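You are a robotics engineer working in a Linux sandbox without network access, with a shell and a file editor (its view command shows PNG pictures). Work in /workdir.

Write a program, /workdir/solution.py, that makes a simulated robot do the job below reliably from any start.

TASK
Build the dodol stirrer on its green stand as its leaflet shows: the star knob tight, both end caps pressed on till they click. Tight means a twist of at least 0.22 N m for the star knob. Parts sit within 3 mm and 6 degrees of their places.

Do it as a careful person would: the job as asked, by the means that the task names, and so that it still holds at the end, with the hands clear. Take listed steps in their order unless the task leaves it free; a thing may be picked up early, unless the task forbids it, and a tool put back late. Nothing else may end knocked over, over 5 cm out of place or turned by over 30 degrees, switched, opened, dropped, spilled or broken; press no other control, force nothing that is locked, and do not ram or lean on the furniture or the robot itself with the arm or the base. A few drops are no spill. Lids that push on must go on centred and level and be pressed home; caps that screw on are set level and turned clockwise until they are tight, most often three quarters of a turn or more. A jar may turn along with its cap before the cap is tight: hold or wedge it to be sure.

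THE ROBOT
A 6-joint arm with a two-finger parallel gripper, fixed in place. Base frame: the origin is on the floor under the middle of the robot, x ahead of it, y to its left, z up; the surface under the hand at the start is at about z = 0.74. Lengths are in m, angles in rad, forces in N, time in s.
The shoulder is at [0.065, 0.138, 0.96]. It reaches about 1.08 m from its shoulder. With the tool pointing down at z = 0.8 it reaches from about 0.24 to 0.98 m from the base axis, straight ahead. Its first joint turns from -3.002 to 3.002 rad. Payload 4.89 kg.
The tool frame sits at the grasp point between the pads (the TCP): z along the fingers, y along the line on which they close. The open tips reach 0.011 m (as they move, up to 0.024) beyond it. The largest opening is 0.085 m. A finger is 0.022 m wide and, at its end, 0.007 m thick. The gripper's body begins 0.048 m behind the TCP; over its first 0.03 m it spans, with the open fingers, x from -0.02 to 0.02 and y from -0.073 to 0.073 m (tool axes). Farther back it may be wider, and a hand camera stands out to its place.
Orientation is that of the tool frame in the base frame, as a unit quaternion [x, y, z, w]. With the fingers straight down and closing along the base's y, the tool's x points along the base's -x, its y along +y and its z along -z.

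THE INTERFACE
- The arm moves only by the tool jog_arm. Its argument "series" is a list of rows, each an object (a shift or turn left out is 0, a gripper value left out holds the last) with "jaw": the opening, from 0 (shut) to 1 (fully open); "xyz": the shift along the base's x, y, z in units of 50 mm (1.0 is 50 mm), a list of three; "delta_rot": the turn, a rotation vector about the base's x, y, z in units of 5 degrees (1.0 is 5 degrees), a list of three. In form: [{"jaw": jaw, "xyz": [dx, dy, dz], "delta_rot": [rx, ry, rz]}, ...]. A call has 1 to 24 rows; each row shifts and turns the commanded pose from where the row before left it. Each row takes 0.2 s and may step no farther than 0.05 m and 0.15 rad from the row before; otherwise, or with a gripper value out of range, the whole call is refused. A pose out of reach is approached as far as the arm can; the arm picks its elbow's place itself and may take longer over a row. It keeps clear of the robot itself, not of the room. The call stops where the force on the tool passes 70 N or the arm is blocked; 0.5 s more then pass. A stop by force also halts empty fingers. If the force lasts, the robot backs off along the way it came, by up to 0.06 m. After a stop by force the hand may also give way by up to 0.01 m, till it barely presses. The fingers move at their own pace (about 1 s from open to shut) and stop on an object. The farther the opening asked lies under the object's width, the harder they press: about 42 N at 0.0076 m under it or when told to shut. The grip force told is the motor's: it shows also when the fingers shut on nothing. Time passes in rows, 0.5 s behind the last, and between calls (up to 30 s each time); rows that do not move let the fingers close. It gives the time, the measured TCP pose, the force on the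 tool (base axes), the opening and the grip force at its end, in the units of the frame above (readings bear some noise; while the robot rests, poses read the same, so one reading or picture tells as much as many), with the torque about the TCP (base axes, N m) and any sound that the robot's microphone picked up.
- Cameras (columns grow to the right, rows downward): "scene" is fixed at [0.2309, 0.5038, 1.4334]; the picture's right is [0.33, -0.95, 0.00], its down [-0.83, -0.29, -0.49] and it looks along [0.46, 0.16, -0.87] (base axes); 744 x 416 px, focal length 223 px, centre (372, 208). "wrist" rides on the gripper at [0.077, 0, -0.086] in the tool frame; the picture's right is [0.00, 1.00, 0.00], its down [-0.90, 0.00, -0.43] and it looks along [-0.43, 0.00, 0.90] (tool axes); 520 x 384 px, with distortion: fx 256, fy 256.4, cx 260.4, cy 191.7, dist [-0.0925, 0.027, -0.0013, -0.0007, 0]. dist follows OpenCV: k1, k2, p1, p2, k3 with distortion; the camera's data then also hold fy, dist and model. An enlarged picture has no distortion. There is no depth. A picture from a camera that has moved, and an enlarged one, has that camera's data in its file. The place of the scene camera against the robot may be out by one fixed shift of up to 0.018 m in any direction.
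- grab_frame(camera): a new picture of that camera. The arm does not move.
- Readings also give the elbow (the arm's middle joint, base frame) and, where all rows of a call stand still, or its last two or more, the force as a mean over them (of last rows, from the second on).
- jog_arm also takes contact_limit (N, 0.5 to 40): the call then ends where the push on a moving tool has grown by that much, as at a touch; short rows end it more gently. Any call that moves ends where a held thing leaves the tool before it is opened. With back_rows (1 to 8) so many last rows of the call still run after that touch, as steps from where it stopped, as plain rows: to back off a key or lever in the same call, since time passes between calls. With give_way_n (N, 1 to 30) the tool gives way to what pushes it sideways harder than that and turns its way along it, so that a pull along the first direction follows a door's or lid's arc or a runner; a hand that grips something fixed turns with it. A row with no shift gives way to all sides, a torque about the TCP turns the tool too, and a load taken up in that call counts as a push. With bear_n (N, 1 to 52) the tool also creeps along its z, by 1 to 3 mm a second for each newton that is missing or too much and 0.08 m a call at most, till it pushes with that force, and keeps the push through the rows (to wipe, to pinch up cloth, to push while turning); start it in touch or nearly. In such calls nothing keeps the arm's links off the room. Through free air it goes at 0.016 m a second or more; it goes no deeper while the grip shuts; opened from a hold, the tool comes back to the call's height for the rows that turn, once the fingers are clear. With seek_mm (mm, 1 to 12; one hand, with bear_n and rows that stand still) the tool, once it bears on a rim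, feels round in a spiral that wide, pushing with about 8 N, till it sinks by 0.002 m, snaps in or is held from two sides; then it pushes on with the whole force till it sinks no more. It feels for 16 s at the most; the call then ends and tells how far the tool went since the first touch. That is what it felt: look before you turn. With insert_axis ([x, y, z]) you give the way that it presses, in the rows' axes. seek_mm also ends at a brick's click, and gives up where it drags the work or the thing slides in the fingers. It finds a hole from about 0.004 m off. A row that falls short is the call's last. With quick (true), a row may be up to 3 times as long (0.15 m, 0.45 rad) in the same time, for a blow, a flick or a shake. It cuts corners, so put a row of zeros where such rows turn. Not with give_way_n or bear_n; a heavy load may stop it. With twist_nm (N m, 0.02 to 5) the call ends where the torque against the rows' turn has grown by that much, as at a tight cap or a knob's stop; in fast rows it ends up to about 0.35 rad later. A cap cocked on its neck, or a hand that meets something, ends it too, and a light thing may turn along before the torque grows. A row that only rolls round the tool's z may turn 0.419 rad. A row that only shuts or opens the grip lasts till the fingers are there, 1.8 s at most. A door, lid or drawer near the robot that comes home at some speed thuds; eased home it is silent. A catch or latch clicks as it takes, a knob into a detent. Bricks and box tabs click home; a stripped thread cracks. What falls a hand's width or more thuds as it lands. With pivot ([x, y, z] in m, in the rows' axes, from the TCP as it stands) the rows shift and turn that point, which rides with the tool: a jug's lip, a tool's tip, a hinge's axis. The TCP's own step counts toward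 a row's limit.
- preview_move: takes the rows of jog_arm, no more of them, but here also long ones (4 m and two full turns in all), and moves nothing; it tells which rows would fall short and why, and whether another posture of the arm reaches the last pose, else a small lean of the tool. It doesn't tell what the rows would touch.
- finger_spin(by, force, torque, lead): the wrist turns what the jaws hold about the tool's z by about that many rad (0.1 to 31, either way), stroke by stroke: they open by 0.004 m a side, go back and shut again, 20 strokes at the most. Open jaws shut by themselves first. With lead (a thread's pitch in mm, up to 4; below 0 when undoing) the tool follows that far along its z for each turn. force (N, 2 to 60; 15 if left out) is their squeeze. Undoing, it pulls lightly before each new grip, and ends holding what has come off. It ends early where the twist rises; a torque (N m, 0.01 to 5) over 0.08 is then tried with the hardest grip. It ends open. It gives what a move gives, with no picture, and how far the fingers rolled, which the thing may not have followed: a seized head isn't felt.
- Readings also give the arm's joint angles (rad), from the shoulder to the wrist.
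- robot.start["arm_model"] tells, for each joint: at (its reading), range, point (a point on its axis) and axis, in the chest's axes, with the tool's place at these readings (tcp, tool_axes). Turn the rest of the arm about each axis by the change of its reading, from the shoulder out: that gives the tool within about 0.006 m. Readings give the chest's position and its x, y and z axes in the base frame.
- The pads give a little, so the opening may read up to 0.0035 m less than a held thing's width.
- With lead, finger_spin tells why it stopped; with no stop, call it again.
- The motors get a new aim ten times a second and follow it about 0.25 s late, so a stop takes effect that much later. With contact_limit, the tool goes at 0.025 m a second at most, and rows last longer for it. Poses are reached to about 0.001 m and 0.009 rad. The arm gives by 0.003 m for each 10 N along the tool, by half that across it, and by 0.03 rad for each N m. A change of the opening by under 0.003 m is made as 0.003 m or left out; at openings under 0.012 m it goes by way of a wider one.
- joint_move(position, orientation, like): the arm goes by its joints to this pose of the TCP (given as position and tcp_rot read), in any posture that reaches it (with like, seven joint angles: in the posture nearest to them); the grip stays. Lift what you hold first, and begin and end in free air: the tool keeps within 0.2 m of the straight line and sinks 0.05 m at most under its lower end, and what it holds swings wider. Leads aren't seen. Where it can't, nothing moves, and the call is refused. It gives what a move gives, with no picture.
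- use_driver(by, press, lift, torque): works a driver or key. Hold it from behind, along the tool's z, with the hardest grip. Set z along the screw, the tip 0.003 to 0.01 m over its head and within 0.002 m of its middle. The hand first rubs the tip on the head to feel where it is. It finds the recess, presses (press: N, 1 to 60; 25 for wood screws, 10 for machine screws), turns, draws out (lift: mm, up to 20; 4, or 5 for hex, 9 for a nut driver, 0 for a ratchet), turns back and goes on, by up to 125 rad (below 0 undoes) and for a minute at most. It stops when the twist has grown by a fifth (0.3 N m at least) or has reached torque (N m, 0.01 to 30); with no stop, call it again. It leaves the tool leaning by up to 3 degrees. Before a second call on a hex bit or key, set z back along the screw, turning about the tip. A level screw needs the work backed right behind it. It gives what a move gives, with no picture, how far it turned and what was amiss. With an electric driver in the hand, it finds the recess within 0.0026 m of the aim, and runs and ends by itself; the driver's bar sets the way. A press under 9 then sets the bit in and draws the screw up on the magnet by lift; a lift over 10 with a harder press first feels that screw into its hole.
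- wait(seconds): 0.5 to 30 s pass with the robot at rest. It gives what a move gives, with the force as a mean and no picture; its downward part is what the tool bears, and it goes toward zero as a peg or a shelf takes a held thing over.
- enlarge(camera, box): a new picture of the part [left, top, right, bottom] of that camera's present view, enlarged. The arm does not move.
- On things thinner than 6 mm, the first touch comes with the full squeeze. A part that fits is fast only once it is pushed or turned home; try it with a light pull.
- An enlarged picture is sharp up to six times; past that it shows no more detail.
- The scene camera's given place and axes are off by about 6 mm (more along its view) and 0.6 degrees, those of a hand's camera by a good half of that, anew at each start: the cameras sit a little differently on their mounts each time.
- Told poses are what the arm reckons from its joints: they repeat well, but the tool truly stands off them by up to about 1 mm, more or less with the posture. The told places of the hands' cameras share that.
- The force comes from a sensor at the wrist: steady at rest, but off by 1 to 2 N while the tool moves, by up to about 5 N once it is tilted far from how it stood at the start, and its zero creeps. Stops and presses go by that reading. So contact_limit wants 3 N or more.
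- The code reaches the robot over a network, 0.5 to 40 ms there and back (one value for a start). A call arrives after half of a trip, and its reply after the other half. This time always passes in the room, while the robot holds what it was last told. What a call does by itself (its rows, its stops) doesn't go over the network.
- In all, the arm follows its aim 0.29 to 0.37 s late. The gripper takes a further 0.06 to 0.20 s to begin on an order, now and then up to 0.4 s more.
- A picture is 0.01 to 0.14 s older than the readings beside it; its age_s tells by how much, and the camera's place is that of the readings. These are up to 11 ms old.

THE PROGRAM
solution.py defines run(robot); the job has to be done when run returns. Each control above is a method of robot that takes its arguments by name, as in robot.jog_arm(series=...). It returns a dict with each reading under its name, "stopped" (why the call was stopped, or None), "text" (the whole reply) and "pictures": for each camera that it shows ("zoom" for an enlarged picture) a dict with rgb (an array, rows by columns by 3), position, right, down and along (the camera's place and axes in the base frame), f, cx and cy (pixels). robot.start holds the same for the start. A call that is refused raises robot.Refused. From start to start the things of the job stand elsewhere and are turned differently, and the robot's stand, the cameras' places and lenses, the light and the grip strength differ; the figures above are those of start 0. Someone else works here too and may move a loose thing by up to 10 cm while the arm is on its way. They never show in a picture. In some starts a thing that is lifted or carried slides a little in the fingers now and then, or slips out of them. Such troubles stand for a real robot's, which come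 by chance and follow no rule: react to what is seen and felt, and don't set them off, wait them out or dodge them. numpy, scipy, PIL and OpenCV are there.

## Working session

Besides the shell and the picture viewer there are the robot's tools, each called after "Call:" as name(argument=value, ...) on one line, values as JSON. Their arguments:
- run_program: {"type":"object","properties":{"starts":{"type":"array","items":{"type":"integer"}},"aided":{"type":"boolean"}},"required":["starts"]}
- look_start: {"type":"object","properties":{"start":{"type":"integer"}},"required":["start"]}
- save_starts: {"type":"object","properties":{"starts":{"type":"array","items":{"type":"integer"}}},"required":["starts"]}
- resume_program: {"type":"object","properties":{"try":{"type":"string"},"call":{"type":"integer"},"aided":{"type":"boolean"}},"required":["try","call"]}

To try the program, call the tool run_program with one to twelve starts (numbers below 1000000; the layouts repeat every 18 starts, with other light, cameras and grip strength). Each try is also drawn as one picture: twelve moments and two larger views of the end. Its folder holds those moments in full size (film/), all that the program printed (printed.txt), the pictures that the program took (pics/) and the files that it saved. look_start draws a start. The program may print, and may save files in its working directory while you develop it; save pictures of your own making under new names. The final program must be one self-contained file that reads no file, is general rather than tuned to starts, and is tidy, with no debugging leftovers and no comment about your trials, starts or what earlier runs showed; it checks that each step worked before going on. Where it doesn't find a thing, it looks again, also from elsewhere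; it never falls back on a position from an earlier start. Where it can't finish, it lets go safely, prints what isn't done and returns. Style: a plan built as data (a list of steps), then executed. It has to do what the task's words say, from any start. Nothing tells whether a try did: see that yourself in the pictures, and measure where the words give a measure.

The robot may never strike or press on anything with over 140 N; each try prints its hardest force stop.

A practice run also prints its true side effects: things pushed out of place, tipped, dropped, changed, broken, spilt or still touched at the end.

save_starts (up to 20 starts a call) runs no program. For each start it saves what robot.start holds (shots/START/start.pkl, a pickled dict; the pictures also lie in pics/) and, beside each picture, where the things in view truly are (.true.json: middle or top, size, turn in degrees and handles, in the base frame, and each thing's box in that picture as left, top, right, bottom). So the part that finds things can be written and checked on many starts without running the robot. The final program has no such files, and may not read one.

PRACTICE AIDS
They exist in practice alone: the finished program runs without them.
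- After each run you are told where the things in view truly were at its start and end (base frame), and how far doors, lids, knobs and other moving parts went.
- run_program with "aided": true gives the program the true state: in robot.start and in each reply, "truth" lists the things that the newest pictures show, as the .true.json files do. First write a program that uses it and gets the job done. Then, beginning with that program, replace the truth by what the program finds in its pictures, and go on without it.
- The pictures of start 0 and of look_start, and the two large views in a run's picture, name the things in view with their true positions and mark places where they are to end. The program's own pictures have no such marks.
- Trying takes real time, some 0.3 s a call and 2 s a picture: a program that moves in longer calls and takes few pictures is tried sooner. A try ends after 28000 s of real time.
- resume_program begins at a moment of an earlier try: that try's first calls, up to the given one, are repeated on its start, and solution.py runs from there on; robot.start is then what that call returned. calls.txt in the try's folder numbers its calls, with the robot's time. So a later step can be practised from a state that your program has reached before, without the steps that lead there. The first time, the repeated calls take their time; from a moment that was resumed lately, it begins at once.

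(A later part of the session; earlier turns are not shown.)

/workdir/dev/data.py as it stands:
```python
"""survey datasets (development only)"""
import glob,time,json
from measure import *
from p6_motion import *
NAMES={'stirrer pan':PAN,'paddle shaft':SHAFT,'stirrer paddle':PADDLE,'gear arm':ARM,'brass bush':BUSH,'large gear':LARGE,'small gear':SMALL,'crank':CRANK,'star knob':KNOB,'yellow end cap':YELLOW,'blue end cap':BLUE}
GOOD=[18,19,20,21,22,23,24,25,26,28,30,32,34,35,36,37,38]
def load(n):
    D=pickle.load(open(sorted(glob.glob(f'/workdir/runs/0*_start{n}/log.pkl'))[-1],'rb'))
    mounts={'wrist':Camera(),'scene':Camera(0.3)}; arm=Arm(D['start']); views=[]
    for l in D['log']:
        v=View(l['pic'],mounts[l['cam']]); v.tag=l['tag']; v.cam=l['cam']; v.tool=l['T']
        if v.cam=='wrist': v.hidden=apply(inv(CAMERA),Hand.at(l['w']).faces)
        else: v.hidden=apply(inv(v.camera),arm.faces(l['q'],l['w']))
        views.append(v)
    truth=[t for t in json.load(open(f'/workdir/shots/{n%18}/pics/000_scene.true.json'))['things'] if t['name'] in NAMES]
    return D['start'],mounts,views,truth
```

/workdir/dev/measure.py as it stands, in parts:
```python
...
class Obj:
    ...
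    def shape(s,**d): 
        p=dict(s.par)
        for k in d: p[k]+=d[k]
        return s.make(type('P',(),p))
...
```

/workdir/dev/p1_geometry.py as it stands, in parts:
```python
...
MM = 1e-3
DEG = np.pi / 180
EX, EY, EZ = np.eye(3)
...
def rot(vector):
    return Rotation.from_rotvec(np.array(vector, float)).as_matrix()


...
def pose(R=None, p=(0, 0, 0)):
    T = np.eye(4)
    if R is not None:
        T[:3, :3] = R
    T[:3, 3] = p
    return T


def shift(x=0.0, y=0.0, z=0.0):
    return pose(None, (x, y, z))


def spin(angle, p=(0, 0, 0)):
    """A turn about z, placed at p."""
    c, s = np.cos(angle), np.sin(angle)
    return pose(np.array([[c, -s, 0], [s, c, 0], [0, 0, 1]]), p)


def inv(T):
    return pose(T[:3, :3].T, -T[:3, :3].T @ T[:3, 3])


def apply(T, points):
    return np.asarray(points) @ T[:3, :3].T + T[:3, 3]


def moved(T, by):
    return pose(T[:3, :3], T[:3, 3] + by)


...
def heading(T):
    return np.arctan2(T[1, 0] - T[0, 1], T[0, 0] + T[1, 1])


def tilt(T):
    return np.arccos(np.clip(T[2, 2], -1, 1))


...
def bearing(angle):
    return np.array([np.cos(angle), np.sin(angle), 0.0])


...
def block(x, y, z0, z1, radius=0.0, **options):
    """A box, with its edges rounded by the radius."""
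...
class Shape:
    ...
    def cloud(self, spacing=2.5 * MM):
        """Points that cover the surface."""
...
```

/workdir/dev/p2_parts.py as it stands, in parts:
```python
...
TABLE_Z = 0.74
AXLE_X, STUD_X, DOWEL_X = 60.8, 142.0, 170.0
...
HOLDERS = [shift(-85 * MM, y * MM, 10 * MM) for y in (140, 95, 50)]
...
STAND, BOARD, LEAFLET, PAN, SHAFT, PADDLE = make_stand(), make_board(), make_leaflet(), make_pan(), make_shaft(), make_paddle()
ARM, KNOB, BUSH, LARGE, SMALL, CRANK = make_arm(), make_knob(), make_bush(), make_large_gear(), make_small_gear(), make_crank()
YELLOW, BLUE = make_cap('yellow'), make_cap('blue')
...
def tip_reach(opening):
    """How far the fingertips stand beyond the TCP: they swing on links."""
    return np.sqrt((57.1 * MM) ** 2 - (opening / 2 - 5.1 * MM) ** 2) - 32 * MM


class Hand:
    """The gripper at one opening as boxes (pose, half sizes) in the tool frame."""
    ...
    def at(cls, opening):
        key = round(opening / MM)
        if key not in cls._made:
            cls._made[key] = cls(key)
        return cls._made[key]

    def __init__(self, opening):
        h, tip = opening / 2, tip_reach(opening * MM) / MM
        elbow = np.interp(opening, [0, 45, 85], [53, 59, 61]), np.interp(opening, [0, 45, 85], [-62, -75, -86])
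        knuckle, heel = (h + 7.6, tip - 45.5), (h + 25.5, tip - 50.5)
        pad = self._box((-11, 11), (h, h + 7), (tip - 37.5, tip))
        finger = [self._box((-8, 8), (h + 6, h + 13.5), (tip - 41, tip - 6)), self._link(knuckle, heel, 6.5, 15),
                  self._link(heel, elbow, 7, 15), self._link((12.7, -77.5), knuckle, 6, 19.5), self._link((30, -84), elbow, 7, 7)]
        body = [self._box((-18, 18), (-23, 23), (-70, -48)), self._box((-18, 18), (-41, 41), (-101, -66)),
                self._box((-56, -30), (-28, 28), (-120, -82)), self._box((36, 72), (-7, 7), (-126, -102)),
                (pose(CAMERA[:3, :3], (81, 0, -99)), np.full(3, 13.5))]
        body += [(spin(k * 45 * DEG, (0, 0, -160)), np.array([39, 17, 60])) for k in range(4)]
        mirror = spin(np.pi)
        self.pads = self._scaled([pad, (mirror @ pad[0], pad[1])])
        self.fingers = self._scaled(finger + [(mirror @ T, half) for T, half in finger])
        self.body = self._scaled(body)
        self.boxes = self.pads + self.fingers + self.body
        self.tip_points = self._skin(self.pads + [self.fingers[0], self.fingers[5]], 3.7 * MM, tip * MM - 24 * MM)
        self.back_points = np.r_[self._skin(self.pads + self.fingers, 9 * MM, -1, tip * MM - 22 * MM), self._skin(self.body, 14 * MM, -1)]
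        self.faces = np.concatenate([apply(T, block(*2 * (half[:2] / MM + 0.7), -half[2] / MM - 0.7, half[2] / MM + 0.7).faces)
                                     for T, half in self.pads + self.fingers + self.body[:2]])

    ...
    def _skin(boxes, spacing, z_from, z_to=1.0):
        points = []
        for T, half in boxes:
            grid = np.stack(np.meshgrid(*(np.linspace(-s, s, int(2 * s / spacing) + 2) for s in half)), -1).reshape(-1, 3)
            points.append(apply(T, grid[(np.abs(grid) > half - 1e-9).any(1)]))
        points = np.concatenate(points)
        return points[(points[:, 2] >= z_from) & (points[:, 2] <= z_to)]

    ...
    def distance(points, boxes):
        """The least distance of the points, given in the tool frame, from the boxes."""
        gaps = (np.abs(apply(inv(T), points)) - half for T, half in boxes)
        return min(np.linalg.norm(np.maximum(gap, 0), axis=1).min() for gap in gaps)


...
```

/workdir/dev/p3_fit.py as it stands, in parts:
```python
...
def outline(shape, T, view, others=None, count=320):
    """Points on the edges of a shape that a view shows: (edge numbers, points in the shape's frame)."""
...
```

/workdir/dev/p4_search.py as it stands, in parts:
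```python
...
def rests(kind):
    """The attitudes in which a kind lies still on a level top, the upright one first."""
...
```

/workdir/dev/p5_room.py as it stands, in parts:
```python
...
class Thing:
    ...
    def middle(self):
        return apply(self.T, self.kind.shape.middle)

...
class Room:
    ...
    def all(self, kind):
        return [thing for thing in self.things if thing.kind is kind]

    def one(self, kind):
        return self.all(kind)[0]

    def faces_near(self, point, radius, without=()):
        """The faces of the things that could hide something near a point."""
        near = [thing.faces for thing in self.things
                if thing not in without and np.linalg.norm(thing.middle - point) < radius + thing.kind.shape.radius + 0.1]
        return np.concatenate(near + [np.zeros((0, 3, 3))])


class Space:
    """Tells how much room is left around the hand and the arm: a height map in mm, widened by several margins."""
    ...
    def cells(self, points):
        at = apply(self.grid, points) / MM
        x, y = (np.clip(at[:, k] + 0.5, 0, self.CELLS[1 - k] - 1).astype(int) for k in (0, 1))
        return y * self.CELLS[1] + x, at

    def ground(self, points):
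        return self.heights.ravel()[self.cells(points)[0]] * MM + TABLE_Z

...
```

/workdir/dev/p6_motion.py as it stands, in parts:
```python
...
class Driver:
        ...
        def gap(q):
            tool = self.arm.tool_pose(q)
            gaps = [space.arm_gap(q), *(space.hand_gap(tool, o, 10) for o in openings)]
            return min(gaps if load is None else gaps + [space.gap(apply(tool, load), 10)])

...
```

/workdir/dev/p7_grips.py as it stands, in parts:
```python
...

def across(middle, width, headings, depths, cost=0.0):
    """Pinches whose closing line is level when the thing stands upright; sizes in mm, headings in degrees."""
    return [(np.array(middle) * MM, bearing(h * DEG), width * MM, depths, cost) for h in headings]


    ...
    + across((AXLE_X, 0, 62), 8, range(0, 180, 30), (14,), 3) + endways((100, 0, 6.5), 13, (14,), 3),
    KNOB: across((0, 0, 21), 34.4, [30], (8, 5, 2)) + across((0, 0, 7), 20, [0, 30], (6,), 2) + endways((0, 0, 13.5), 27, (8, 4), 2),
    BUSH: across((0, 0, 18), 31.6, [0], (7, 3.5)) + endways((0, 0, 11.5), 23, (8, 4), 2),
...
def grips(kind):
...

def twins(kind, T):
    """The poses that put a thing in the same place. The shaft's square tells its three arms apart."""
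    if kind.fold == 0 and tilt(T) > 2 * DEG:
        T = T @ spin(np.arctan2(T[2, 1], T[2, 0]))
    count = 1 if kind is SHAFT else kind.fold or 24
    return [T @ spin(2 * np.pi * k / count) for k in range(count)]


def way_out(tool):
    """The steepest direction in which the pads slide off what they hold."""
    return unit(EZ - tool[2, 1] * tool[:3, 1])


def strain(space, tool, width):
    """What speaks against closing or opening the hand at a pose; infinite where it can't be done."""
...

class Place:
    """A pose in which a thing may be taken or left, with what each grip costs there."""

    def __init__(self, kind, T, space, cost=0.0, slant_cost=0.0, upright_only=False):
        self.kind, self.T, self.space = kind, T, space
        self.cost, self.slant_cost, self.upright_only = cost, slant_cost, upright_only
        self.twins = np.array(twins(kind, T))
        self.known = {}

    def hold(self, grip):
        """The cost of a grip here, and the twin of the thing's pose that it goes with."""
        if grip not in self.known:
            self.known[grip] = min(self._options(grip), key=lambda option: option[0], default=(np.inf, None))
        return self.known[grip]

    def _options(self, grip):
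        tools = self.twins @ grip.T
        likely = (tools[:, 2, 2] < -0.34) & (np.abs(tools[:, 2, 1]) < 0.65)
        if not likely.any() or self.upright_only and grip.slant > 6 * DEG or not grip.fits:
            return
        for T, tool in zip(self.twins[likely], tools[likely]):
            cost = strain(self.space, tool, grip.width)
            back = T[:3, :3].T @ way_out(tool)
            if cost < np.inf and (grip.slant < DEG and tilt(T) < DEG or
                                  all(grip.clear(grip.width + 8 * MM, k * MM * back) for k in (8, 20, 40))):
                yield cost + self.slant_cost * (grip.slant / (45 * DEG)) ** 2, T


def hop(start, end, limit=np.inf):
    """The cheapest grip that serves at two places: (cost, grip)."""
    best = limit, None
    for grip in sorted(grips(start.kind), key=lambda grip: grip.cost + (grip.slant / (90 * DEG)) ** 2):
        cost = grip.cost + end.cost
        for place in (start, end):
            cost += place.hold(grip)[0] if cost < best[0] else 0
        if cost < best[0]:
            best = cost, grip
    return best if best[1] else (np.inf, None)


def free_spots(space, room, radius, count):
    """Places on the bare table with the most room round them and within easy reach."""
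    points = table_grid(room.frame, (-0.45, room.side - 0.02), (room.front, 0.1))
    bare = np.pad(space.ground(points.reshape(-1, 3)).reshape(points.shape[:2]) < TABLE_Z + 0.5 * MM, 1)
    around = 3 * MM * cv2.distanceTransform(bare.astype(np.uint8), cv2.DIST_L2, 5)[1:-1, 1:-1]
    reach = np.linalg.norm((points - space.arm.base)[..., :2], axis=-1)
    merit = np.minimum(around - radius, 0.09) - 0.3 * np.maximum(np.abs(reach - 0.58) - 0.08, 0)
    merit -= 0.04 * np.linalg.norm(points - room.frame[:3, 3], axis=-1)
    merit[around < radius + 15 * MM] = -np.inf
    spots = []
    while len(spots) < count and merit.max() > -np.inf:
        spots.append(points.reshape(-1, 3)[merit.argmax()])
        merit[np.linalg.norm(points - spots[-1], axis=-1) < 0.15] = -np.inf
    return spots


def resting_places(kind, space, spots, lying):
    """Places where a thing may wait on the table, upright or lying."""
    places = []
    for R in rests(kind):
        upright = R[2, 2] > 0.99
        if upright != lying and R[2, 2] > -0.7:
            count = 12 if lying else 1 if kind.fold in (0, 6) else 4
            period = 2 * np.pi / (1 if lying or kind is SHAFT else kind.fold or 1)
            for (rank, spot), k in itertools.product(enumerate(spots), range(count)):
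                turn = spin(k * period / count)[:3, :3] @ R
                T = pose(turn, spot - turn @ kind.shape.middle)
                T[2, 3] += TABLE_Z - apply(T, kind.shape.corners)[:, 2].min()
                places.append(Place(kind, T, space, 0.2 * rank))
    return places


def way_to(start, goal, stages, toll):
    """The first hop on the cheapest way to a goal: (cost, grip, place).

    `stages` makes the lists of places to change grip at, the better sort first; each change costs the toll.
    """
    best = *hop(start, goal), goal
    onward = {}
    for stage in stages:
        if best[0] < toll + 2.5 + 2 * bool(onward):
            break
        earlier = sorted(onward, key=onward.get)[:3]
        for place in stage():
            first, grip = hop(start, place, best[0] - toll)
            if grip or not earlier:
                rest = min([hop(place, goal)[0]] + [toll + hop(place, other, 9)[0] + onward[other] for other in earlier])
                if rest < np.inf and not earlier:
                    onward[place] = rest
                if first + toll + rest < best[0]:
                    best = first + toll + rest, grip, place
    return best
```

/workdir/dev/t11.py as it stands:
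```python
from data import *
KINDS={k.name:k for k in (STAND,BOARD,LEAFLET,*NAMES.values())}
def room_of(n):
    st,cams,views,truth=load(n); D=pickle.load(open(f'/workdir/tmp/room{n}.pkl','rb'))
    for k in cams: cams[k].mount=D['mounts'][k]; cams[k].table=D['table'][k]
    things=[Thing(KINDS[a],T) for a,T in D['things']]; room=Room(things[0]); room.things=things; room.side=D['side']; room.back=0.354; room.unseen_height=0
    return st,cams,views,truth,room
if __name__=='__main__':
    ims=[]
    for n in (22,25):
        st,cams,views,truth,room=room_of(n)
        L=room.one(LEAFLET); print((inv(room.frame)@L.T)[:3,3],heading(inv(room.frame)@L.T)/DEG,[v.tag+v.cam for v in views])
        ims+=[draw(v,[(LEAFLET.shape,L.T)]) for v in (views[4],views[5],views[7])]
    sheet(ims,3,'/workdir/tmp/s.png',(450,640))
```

```bash
cd /workdir/dev; cat > t13.py <<'E'
from t11 import *
st,cams,views,truth,room=room_of(37); s=room.one(SHAFT); print(apply(inv(room.frame),s.middle))
o=room.faces_near(s.middle,0.1,[s])
print([len(outline(SHAFT.shape,s.T,v,o)[0]) for v in views])
E
python t13.py
cat > t14.py <<'E'
"""offline check of the planner on the surveyed rooms"""
from t11 import *
from p7_grips import *
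def nominal(S):
    sh=S@shift(0,0,.0145); A=S@shift(0,0,.104); sm=A@spin(-75*DEG,(AXLE_X*MM,0,.024))
    return [(PAN,S@shift(0,0,.01)),(SHAFT,sh)]+[(PADDLE,sh@spin(k*120*DEG)@shift(SLOT_X*MM,0,0.0002)) for k in range(3)]+[(ARM,A),(KNOB,A@shift(.142,0,.013)),(BUSH,A),(LARGE,A@shift(0,0,.024)),(SMALL,sm),(CRANK,sm@shift(0,0,.0442)),(YELLOW,sh@shift(0,0,.1362)),(BLUE,A@shift(AXLE_X*MM,0,.083))]
def plan(room,arm,th,G,final):
    k=th.kind; sp=Space(room,arm,[th]); fs=Space(room,arm,[th],final)
    spots=functools.cache(lambda: free_spots(fs,room,k.shape.radius,2))
    holders=lambda:[Place(k,room.one(BOARD).T@H,sp) for H in HOLDERS if all(np.linalg.norm(o.middle-apply(room.one(BOARD).T@H,k.shape.middle))>0.02 for o in room.things)]
    stages=[holders if k is PADDLE else lambda:resting_places(k,sp,spots(),False),lambda:resting_places(k,sp,spots(),True)]
    goal=Place(k,G,sp,0,2.0,k is KNOB)
    return way_to(Place(k,th.T,sp),goal,stages,2.0),goal
for n in map(int,sys.argv[1:]):
    st,cams,views,truth,room=room_of(n); arm=Arm(st); room.front=-0.38; line=''; t0=time.time()
    for th in room.things[1:]:
        if th.kind not in (LEAFLET,) and tilt(th.T)<5.5*DEG and th.kind is not LARGE or tilt(th.T)<2*DEG:
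            z=min((0,0.008,0.01),key=lambda z:abs(TABLE_Z+z-th.T[2,3])); th.T=spin(heading(th.T),(*th.T[:2,3],TABLE_Z+z))
    nom=nominal(room.frame); final=[Thing(k,T) for k,T in nom]
    for k,G in nom:
        th=[t for t in room.all(k) if not t.fitted][0]; line+=' | '+k.name[:2]+k.name[-1]
        for h in range(4):
            (c,g,pl),goal=plan(room,arm,th,G,final)
            if not g: line+=' !!NONE'; break
            line+=' %.1f(%d,%d)'%(c,g.width*1000,g.slant/DEG); th.T=pl.T
            if pl is goal: break
        th.T=G; th.fitted=True
    print(n%18,line,round(time.time()-t0),'s',flush=True)
E
(timeout 500 python t14.py 18 19 20 21 22 23 24 > ../tmp/a.txt 2>&1 &) ; timeout 500 python t14.py 25 26 28 30 32 34 35 > ../tmp/b.txt 2>&1; sleep 5; cat ../tmp/a.txt ../tmp/b.txt
```

```text
[ 0.25521274 -0.52689032  0.03582934]
[0, 0, 0, 0, 26, 0, 0, 0, 0]
0  | pan 3.2(10,22) | pat 0.8(12,7) | pae !!NONE | pae !!NONE | pae !!NONE | gem 0.7(44,0) | stb !!NONE | brh 5.2(31,67) 0.8(31,0) | lar 0.3(26,0) | smr 0.9(24,7) | crk 0.6(26,0) | yep 1.8(18,22) | blp 2.8(18,22) 119 s
1  | pan 0.3(10,0) | pat 0.4(12,7) | pae !!NONE | pae !!NONE | pae !!NONE | gem 0.7(44,0) | stb !!NONE | brh 0.9(31,0) | lar 0.3(26,0) | smr 0.5(24,0) | crk 3.2(20,7) | yep 1.4(18,15) | blp 1.8(18,22) 103 s
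2  | pan 0.2(10,0) | pat 0.4(12,7) | pae !!NONE | pae !!NONE | pae !!NONE | gem 0.7(44,0) | stb !!NONE | brh 0.8(31,0) | lar 0.8(26,7) | smr 0.5(24,0) | crk 3.4(20,7) | yep 0.6(18,0) | blp !!NONE 106 s
3  | pan !!NONE | pat 0.4(12,7) | pae !!NONE | pae !!NONE | pae !!NONE | gem 0.7(44,0) | stb !!NONE | brh 4.0(31,29) 0.8(31,0) | lar 0.4(26,0) | smr 0.8(24,15) | crk 0.8(26,0) | yep !!NONE | blp 0.7(18,7) 164 s
7  | pan 0.2(10,0) | pat 0.7(12,7) | pae !!NONE | pae !!NONE | pae !!NONE | gem 0.7(44,0) | stb !!NONE | brh 0.9(31,0) | lar 0.4(26,0) | smr 0.6(24,0) | crk 0.7(26,0) | yep !!NONE | blp 0.6(18,0) 115 s
8  | pan 0.2(10,0) | pat 0.4(12,7) | pae !!NONE | pae !!NONE | pae !!NONE | gem 0.8(44,0) | stb !!NONE | brh 0.9(31,0) | lar 0.4(26,0) | smr 0.6(24,0) | crk 3.3(20,7) | yep 0.7(18,0) | blp !!NONE 104 s
10  | pan 0.4(10,0) | pat !!NONE | pae !!NONE | pae !!NONE | pae !!NONE | gem 0.7(44,0) | stb !!NONE | brh 0.8(31,0) | lar 0.3(26,0) | smr 0.5(24,0) | crk 0.7(26,0) | yep !!NONE | blp 0.6(18,0) 142 s
```

```bash
cd /workdir/dev; sed -i 's/^for n in map(int,sys.argv\[1:\]):/for n in map(int,sys.argv[1:] if __name__=="__main__" else []):/' t14.py; sed -i 's/across((0, 0, 21), 34.4/across((0, 0, 21), 35.6/' p7_grips.py; cat > t13.py <<'E'
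from t14 import *
st,cams,views,truth,room=room_of(19); arm=Arm(st); room.front=-0.38
nom=nominal(room.frame); room.one(PAN).T=nom[0][1]; room.one(SHAFT).T=nom[1][1]
th=room.all(PADDLE)[0]; sp=Space(room,arm,[th])
def show(name,pl):
    t=time.time(); r=[(round(pl.hold(g)[0]+g.cost,1),round(g.width*1000),round(g.slant/DEG)) for g in grips(pl.kind)]
    print(name,[tuple(map(float,x)) for x in sorted(x for x in r if x[0]<99)][:14],round(time.time()-t,1))
show('start',Place(PADDLE,th.T,sp)); show('goal',Place(PADDLE,nom[2][1],sp)); show('holder',Place(PADDLE,room.one(BOARD).T@HOLDERS[2],sp))
for g in grips(PADDLE):
    if g.slant<40*DEG and g.width<0.02 and g.cost==0:
        for T in twins(PADDLE,nom[2][1]):
            tool=T@g.T; h=Hand.at(0.024); print(round(g.slant/DEG),g.fits,sp.gap(apply(tool,h.tip_points),0.8),sp.gap(apply(tool,h.back_points),3.8),end='; ')
E
python t13.py
```

```text
start [] 1.0
goal [(0.1, 16.0, 0.0), (0.6, 16.0, 0.0), (0.6, 16.0, 8.0), (0.6, 16.0, 8.0), (0.6, 16.0, 15.0), (0.6, 16.0, 15.0), (0.7, 16.0, 23.0), (0.7, 16.0, 23.0)] 0.4
holder [(0.1, 16.0, 0.0), (0.6, 16.0, 0.0), (0.6, 16.0, 8.0), (0.6, 16.0, 8.0), (0.6, 16.0, 15.0), (0.6, 16.0, 15.0), (0.7, 16.0, 23.0), (0.7, 16.0, 23.0), (1.5, 50.0, 0.0), (1.9, 50.0, 0.0), (2.0, 50.0, 8.0), (2.0, 50.0, 8.0), (2.0, 50.0, 15.0), (2.0, 50.0, 15.0)] 0.2
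38 True 2 0; 38 True 2 0; 30 True 2 0; 30 True 2 0; 23 True 2 0; 23 True 2 12; 15 True 2 2; 15 True 2 12; 8 True 12 12; 8 True 12 12; 0 True 12 12; 0 True 12 12; 8 True 12 12; 8 True 12 12; 15 True 2 12; 15 True 2 2; 23 True 2 12; 23 True 2 0; 30 True 2 2; 30 True 2 0; 38 True 2 2; 38 True 2 0; 
```

```bash
cd /workdir/dev; cat >> t13.py <<'E'
print(); print(tilt(th.T)/DEG, apply(inv(room.frame),th.middle), apply(th.T,PADDLE.shape.corners)[:,2].min(), sp.ground(th.middle[None]))
for g in grips(PADDLE):
    if g.width==0.05:
        for T in twins(PADDLE,th.T):
            tool=T@g.T; h=Hand.at(0.058)
            if tool[2,2]<-0.5 and g.cost<1.6: print(round(g.slant/DEG),round(g.cost,1),g.fits,sp.gap(apply(tool,h.tip_points),0.8),sp.gap(apply(tool,h.back_points),3.8),round(strain(sp,tool,0.05),1),end='; ')
E
python t13.py | tail -2
```

```text
83.89826893403274 [0.27970988 0.17010185 0.0115206 ] 0.7399673105997352 [0.74]
142 0.8 True 0 0 inf; 142 1.4 True 0 0 inf; 135 0.8 True 0 0 inf; 135 1.4 True 0 0 inf; 128 0.8 True 0 0 inf; 128 1.4 True 0 0 inf; 120 0.8 True 0 0 inf; 120 1.4 True 0 0 inf; 112 0.8 True 0 0 inf; 112 1.4 True 0 0 inf; 105 0.8 True 0 0 inf; 105 1.4 True 0 0 inf; 98 0.8 True 0 0 inf; 98 1.4 True 0 0 inf; 90 0.8 True 0 0 inf; 90 1.4 True 0 2 inf; 82 0.8 True 0 2 inf; 82 1.4 True 4 7 inf; 75 0.8 True 0 4 inf; 75 1.4 True 0 7 inf; 68 0.8 True 0 7 inf; 68 1.4 True 0 12 inf; 60 0.8 True 0 12 inf; 60 1.4 True 0 12 inf; 52 0.8 True 0 12 inf; 52 1.4 True 0 12 inf; 45 0.8 True 0 12 inf; 45 1.4 True 0 12 inf; 38 0.8 True 0 12 inf; 38 1.4 True 0 12 inf; 30 0.8 True 0 12 inf; 30 1.4 True 0 12 inf; 30 0.8 True 0 0 inf; 30 1.4 True 0 0 inf; 38 0.8 True 0 12 inf; 38 1.4 True 0 12 inf; 45 0.8 True 0 12 inf; 45 1.4 True 0 12 inf; 52 0.8 True 0 12 inf; 52 1.4 True 0 12 inf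; 60 0.8 True 0 12 inf; 60 1.4 True 0 12 inf; 68 0.8 True 0 7 inf; 68 1.4 True 0 12 inf; 75 0.8 True 0 4 inf; 75 1.4 True 0 7 inf; 82 0.8 True 0 2 inf; 82 1.4 True 4 7 inf; 90 0.8 True 0 0 inf; 90 1.4 True 0 2 inf; 98 0.8 True 0 0 inf; 98 1.4 True 0 0 inf; 105 0.8 True 0 0 inf; 105 1.4 True 0 0 inf; 112 0.8 True 0 0 inf; 112 1.4 True 0 0 inf; 120 0.8 True 0 0 inf; 120 1.4 True 0 0 inf; 128 0.8 True 0 0 inf; 128 1.4 True 0 0 inf; 135 0.8 True 0 0 inf; 135 1.4 True 0 0 inf; 142 0.8 True 0 0 inf; 142 1.4 True 0 0 inf; 
```

```bash
cd /workdir/dev; python - <<'E'
s=open('p7_grips.py').read()
a=s.index('def across('); b=s.index('def twins(')
s=s[:a]+'''def across(middle, width, face, headings, depths, cost=0.0, asides=(0,)):
    """Pinches whose closing line is level when the thing stands upright.

    `face` is the height and breadth of what the pads touch (no breadth: a round side). The fingertips pass its middle by
    one of the depths, the pads being set aside by one of the asides. Sizes are in mm, headings in degrees.
    """
    return [(np.array(middle), bearing(h * DEG), -EZ, width, face, depths, asides, cost) for h in headings]


def endways(middle, width, face, depths, cost):
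    return [(np.array(middle), EZ, EX, width, face, depths, (0,), cost)]


ASIDES = (0, -3.5, 3.5, -7, 7)
CAP_PINCHES = across((0, 0, 7.5), 18, (12, 0), [0], (1, 3, 5.5), 0, ASIDES) + endways((0, 0, 8), 16, (14, 14), (3, 7), 2)
PINCHES = {
    PAN: across((0, 0, 20), 10, (22, 0), range(0, 180, 15), (7, 12)),
    SHAFT: across((0, 0, 101), 12, (24, 0), range(0, 360, 15), (5, 10))
    + across((0, 0, 67), 12, (30, 0), range(0, 360, 15), (5, 10), 0.3),
    PADDLE: across((0, 0, 56), 16, (14, 20), [90], (3, 6)) + across((0, 0, 56), 50, (14, 14), [0], (1, 3.5, 6, 9), 0.6, ASIDES)
    + across((0, 0, 36), 42, (20, 4), [0], (2.5, 5), 1.5, ASIDES),
    ARM: [pinch for x, cost in ((87, 0), (98, 0.3), (110, 1), (33, 2))
          for pinch in across((x, 0, 6.5), 44, (12, 20), [90], (0, 2.5, 5), cost)]
    + across((AXLE_X, 0, 64), 8, (24, 0), range(0, 180, 30), (13,), 3) + endways((100, 0, 6.5), 13, (20, 20), (12,), 3),
    KNOB: across((0, 0, 20), 35.6, (10, 16), [30], (1, 4, 7), 0, ASIDES) + endways((0, 0, 13.5), 27, (16, 16), (4, 8), 2),
    BUSH: across((0, 0, 18), 31.6, (9, 0), [0], (1.5, 4, 7), 0, ASIDES) + endways((0, 0, 11.5), 23, (16, 16), (4, 8), 2),
    LARGE: across((0, 0, 16), 26.9, (11, 20), [0], (0, 2.5, 4.6)) + endways((30, 0, 5), 10, (14, 14), (7,), 3),
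    SMALL: across((0, 0, 51), 14.1, (13, 13), [0], (2.5, 5.4)) + across((0, 0, 33), 24, (20, 0), range(0, 90, 15), (4, 10), 0.2),
    CRANK: across((0, 0, 7), 26.9, (12, 20), [90], (0, 3, 5.5)) + across((28, 0, 4), 17.8, (6, 20), [90], (0.5, 2.7, 6), 1.5)
    + across((54.2, 0, 36), 20.6, (16, 0), range(0, 180, 30), (9,), 3),
    YELLOW: CAP_PINCHES, BLUE: CAP_PINCHES,
}


class Grip:
    """A way to hold a kind: the tool's pose in the thing's frame, the width between the pads and what speaks against it."""

    def __init__(self, kind, T, width, cost):
        self.kind, self.T, self.width, self.cost = kind, T, width, cost
        self.slant = np.arccos(np.clip(-T[2, 2], -1, 1))

    def clear(self, opening, back=np.zeros(3)):
        """Whether the hand, drawn back by a shift in the thing's frame, keeps off the thing."""
        points = apply(inv(moved(self.T, back)), self.kind.shape.cloud(max(1.5 * MM, self.kind.shape.radius / 30)))
        return Hand.distance(points, Hand.at(opening).boxes) > 0.8 * MM

    @functools.cached_property
    def fits(self):
        return self.clear(self.width + 3 * MM) and self.clear(self.width + 9 * MM)


@functools.cache
def grips(kind):
    """All the grips of a kind, the best first. The less of their face the pads cover, the more a grip costs."""
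    found = []
    grid = np.stack(np.meshgrid(*[np.linspace(-0.5, 0.5, 9)] * 2), -1).reshape(-1, 2)
    for middle, axis, down, width, face, depths, asides, cost in PINCHES[kind]:
        touched = (grid * face) @ [down, np.cross(axis, down)]
        angles = np.arange(-24, 24) * 7.5 * DEG if kind.fold or down[2] else [0]
        signs = (1,) if kind.fold % 2 == 0 and down[2] and kind is not SHAFT else (1, -1)
        for angle, sign, depth, aside in itertools.product(angles, signs, depths, asides):
            y, z = sign * axis, rot(angle * axis) @ down
            x = np.cross(y, z)
            inside = np.minimum(depth - touched @ z, 11 - np.abs(touched @ x - aside))
            share = np.clip(inside / 2.5, 0, 1).mean()
            if share > 0.25:
                T = pose(np.array([x, y, z]).T, (middle + aside * x + depth * z) * MM - tip_reach(width * MM) * z)
                found.append(Grip(kind, T, width * MM, cost + 4 * (1 - share) ** 2 + 0.06 * abs(aside)))
    return sorted(found, key=lambda grip: grip.cost + (grip.slant / (90 * DEG)) ** 2)


'''+s[b:]
a=s.index('class Place:'); b=s.index('def free_spots(')
s=s[:a]+'''class Place:
    """A pose in which a thing may be taken or left, with what each grip costs there.

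    The thing may be let go above it by `drop`; `slant_cost` speaks against grips that are not along its axis.
    """

    def __init__(self, kind, T, space, cost=0.0, drop=0.0, slant_cost=0.0):
        self.kind, self.T, self.space = kind, T, space
        self.cost, self.drop, self.slant_cost = cost, drop, slant_cost
        self.twins = np.array(twins(kind, moved(T, drop * EZ)))
        self.known = {}

    @functools.cached_property
    def likely(self):
        """For each grip and twin: whether the hand points downward and its outermost points are free."""
        every = grips(self.kind)
        poses, widths = np.array([grip.T for grip in every]), np.array([grip.width for grip in every])
        rise = np.einsum('tj,gjk->gtk', self.twins[:, 2, :3], poses[:, :3, :3])
        likely = (rise[..., 2] < -0.34) & (np.abs(rise[..., 1]) < 0.65)
        for width in np.unique(widths):
            g, t = np.nonzero(likely & (widths == width)[:, None])
            tools = self.twins[t] @ poses[g]
            points = Hand.at(width + 8 * MM).extremes @ tools[:, :3, :3].transpose(0, 2, 1) + tools[:, None, :3, 3]
            likely[g, t] = (points[..., 2] > self.space.ground(points)).all(1)
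        return likely

    def hold(self, number):
        """The cost of a grip here, and the twin of the thing's pose that it goes with."""
        if number not in self.known:
            self.known[number] = self.best_twin(grips(self.kind)[number], self.twins[self.likely[number]])
        return self.known[number]

    def best_twin(self, grip, poses):
        for cost, k in sorted((strain(self.space, T @ grip.T, grip.width), k) for k, T in enumerate(poses)):
            back = poses[k][:3, :3].T @ way_out(poses[k] @ grip.T)
            if cost < np.inf and all(grip.clear(grip.width + 8 * MM, way * MM * back) for way in (8, 20, 40)):
                return cost + self.slant_cost * (grip.slant / (45 * DEG)) ** 2, poses[k]
        return np.inf, None


def hop(start, end, limit=np.inf):
    """The cheapest grip that serves at two places: (cost, number of the grip)."""
    best = limit, None
    for number in np.flatnonzero(start.likely.any(1) & end.likely.any(1)):
        grip = grips(start.kind)[number]
        cost = grip.cost + end.cost
        if cost + end.slant_cost * (grip.slant / (45 * DEG)) ** 2 < best[0] - 0.1 and grip.fits:
            for place in (start, end):
                cost += place.hold(number)[0] if cost < best[0] else 0
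            best = min(best, (cost, number), key=lambda option: option[0])
    return (np.inf, None) if best[1] is None else best


'''+s[b:]
a=s.index('def resting_places(')
s=s[:a]+'''def resting_places(kind, space, spots, lying):
    """Places where a thing may wait on the table, upright or lying."""
    places = []
    drops = (0, 3, 6) if kind in (YELLOW, BLUE, KNOB) and not lying else (0,)
    for R in rests(kind):
        if (R[2, 2] > 0.99) != lying and R[2, 2] > -0.7:
            count = 8 if lying else 1 if kind.fold in (0, 6) else 4
            period = 2 * np.pi / (1 if lying or kind is SHAFT else kind.fold or 1)
            for (rank, spot), k, drop in itertools.product(enumerate(spots), range(count), drops):
                turn = spin(k * period / count)[:3, :3] @ R
                T = pose(turn, spot - turn @ kind.shape.middle)
                T[2, 3] += TABLE_Z - apply(T, kind.shape.corners)[:, 2].min()
                places.append(Place(kind, T, space, 0.2 * rank + 0.15 * drop, drop * MM))
    return places


def way_to(start, goals, stages, toll):
    """The first hop on the cheapest way to one of the goals: (cost, number of the grip, place).

    `stages` makes the lists of places to change grip at, the better sort first; each change costs the toll.
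    """
    def cheapest(place, ends, limit=np.inf):
        best = np.inf, None, None
        for end, further in ends:
            cost, number = hop(place, end, min(limit, best[0]) - further)
            best = min(best, (cost + further, number, end), key=lambda option: option[0])
        return best

    ends = [(goal, 0.0) for goal in goals]
    best = cheapest(start, ends)
    for rank, stage in enumerate(stages):
        if best[0] > (rank + 1) * (toll + 1):
            onward = [(place, toll + cheapest(place, ends, best[0] - toll)[0]) for place in stage()]
            onward = sorted((end for end in onward if end[1] < np.inf), key=lambda end: end[1])
            best = min(best, cheapest(start, onward, best[0]), key=lambda option: option[0])
            ends = ends + onward[:6]
    return best
'''
open('p7_grips.py','w').write(s)
def sub(f,a,b):
    s=open(f).read(); assert a in s,(f,a); open(f,'w').write(s.replace(a,b))
sub('p2_parts.py',"        self.faces = np.concatenate([apply(T, block(*2 * (half[:2] / MM + 0.7)","        self.extremes = np.r_[self._skin(self.pads, 20 * MM, tip * MM - MM), self._skin(self.fingers[2::5] + self.body[2:5], 1, -1)]\n        self.faces = np.concatenate([apply(T, block(*2 * (half[:2] / MM + 0.7)")
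sub('p5_room.py',"np.clip(at[:, k] + 0.5","np.clip(at[..., k] + 0.5")
sub('p7_grips.py',"space.ground(points.reshape(-1, 3)).reshape(points.shape[:2])","space.ground(points)")
sub('t14.py',"[Place(k,room.one(BOARD).T@H,sp) for H in HOLDERS if","[Place(k,room.one(BOARD).T@H,sp,0.05*d,d*MM) for H in HOLDERS for d in (0,8) if")
sub('t14.py',"goal=Place(k,G,sp,0,2.0,k is KNOB)","goal=Place(k,G,sp,0,0,500 if k is KNOB else 2.0)")
sub('t14.py',"way_to(Place(k,th.T,sp),goal,","way_to(Place(k,th.T,sp),[goal],")
sub('t14.py',"if not g: line+=' !!NONE'; break","if g is None: line+=' !!NONE'; break\n            g=grips(k)[g]")
E
(timeout 500 python t14.py 18 19 20 21 22 23 24 > ../tmp/a.txt 2>&1 &) ; timeout 500 python t14.py 25 26 28 30 32 34 35 > ../tmp/b.txt 2>&1; sleep 15; cat ../tmp/a.txt ../tmp/b.txt
```

```text
0  | pan 1.8(10,15) | pat 0.9(12,7) | pae !!NONE | pae 5.8(50,45) 0.6(16,0) | pae !!NONE | gem 0.6(44,0) | stb !!NONE | brh 4.9(31,67) 0.5(31,0) | lar 0.8(26,0) | smr 1.0(24,7) | crk 0.9(26,0) | yep 1.9(18,22) | blp 2.0(18,0) 52 s
1  | pan 0.3(10,0) | pat 0.5(12,7) | pae !!NONE | pae 6.2(50,45) 0.6(16,0) | pae 6.4(50,67) 0.5(16,0) | gem 0.6(44,0) | stb 0.2(35,0) | brh 0.5(31,0) | lar 0.8(26,0) | smr 0.6(24,0) | crk 3.3(20,7) | yep 1.4(18,15) | blp 1.9(18,22) 37 s
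2  | pan 0.4(10,0) | pat 0.6(12,7) | pae !!NONE | pae !!NONE | pae !!NONE | gem 0.6(44,0) | stb !!NONE | brh 0.5(31,0) | lar 1.3(26,7) | smr 0.6(24,0) | crk 3.5(20,7) | yep 0.7(18,0) | blp !!NONE 60 s
3  | pan !!NONE | pat 0.6(12,7) | pae !!NONE | pae 5.7(50,59) 0.6(16,0) | pae !!NONE | gem 0.6(44,0) | stb !!NONE | brh 3.4(31,15) | lar 0.8(26,0) | smr 0.9(24,15) | crk 1.1(26,0) | yep !!NONE | blp 1.0(18,7) 56 s
4  | pan 0.2(10,0) | pat 0.9(12,7) | pae 0.8(16,0) | pae !!NONE | pae 5.7(50,59) 0.6(16,0) | gem 0.6(44,0) | stb 2.8(35,0) | brh 0.5(31,0) | lar 0.8(26,0) | smr 0.6(24,0) | crk 2.1(26,15) | yep 1.9(18,22) | blp 0.8(18,0) 22 s
5  | pan 0.2(10,0) | pat 0.4(12,0) | pae !!NONE | pae 9.4(50,89) 5.7(50,59) 0.5(16,0) | pae 5.0(50,15) 0.5(16,0) | gem 0.6(44,0) | stb !!NONE | brh 0.5(31,0) | lar 0.8(26,0) | smr 0.6(24,0) | crk 0.9(26,0) | yep 0.7(18,0) | blp 0.8(18,7) 44 s
6  | pan 0.2(10,0) | pat 0.4(12,0) | pae 5.6(50,52) 0.6(16,0) | pae 5.4(50,59) 0.5(16,0) | pae !!NONE | gem 0.6(44,0) | stb !!NONE | brh 0.5(31,0) | lar 0.7(26,0) | smr 0.6(24,0) | crk 0.9(26,0) | yep 1.5(18,15) | blp 1.8(18,15) 30 s
7  | pan 0.2(10,0) | pat 0.8(12,7) | pae 9.6(50,89) 6.1(50,59) 0.8(16,0) | pae 12.0(50,127) 6.1(50,29) 0.7(16,0) | pae !!NONE | gem 0.6(44,0) | stb 2.8(35,22) 0.2(35,0) | brh 0.5(31,0) | lar 0.8(26,0) | smr 0.7(24,0) | crk 1.0(26,0) | yep !!NONE | blp 0.7(18,0) 84 s
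8  | pan 0.3(10,0) | pat 0.5(12,7) | pae 12.0(42,89) 5.8(50,59) 0.6(16,0) | pae 13.4(50,135) 5.8(50,59) 0.7(16,0) | pae !!NONE | gem 0.6(44,0) | stb 0.2(35,0) | brh 0.6(31,0) | lar 0.8(26,0) | smr 0.6(24,0) | crk 3.3(20,7) | yep 0.8(18,0) | blp !!NONE 55 s
10  | pan 0.4(10,0) | pat 4.5(12,67) 0.3(12,0) | pae 12.2(42,105) 5.7(50,59) 0.6(16,0) | pae !!NONE | pae 5.5(50,67) 0.6(16,0) | gem 0.6(44,0) | stb 0.4(35,0) | brh 0.5(31,0) | lar 0.8(26,0) | smr 0.6(24,0) | crk 1.0(26,0) | yep !!NONE | blp 0.7(18,0) 55 s
12  | pan 2.9(10,29) | pat 0.5(12,7) | pae !!NONE | pae !!NONE | pae !!NONE | gem 2.6(44,0) | stb 0.2(35,0) | brh 1.8(31,15) | lar 0.8(26,0) | smr 0.6(24,0) | crk 0.9(26,0) | yep 8.1(18,82) 4.0(18,22) | blp !!NONE 63 s
14  | pan 0.2(10,0) | pat 1.6(12,15) | pae 5.6(50,45) 0.7(16,0) | pae !!NONE | pae 12.1(42,89) 5.7(50,59) 0.6(16,0) | gem 0.6(44,0) | stb !!NONE | brh 0.5(31,0) | lar 0.8(26,0) | smr 0.6(24,0) | crk 0.9(26,0) | yep 1.3(18,0) | blp !!NONE 51 s
16  | pan 1.0(10,7) | pat 0.7(12,7) | pae !!NONE | pae !!NONE | pae !!NONE | gem 0.7(44,0) | stb !!NONE | brh 0.6(31,0) | lar 0.9(26,0) | smr 1.3(24,22) | crk 2.7(26,0) | yep !!NONE | blp 1.9(18,22) 62 s
17  | pan 0.4(10,0) | pat 2.5(12,29) | pae !!NONE | pae 12.3(50,119) 7.7(50,59) 2.5(16,7) | pae 5.5(50,67) 0.6(16,0) | gem 0.7(44,0) | stb !!NONE | brh 0.6(31,0) | lar 0.9(26,0) | smr !!NONE | crk 1.3(26,0) | yep 0.8(18,0) | blp 5.8(18,52) 0.8(18,0) 64 s
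```

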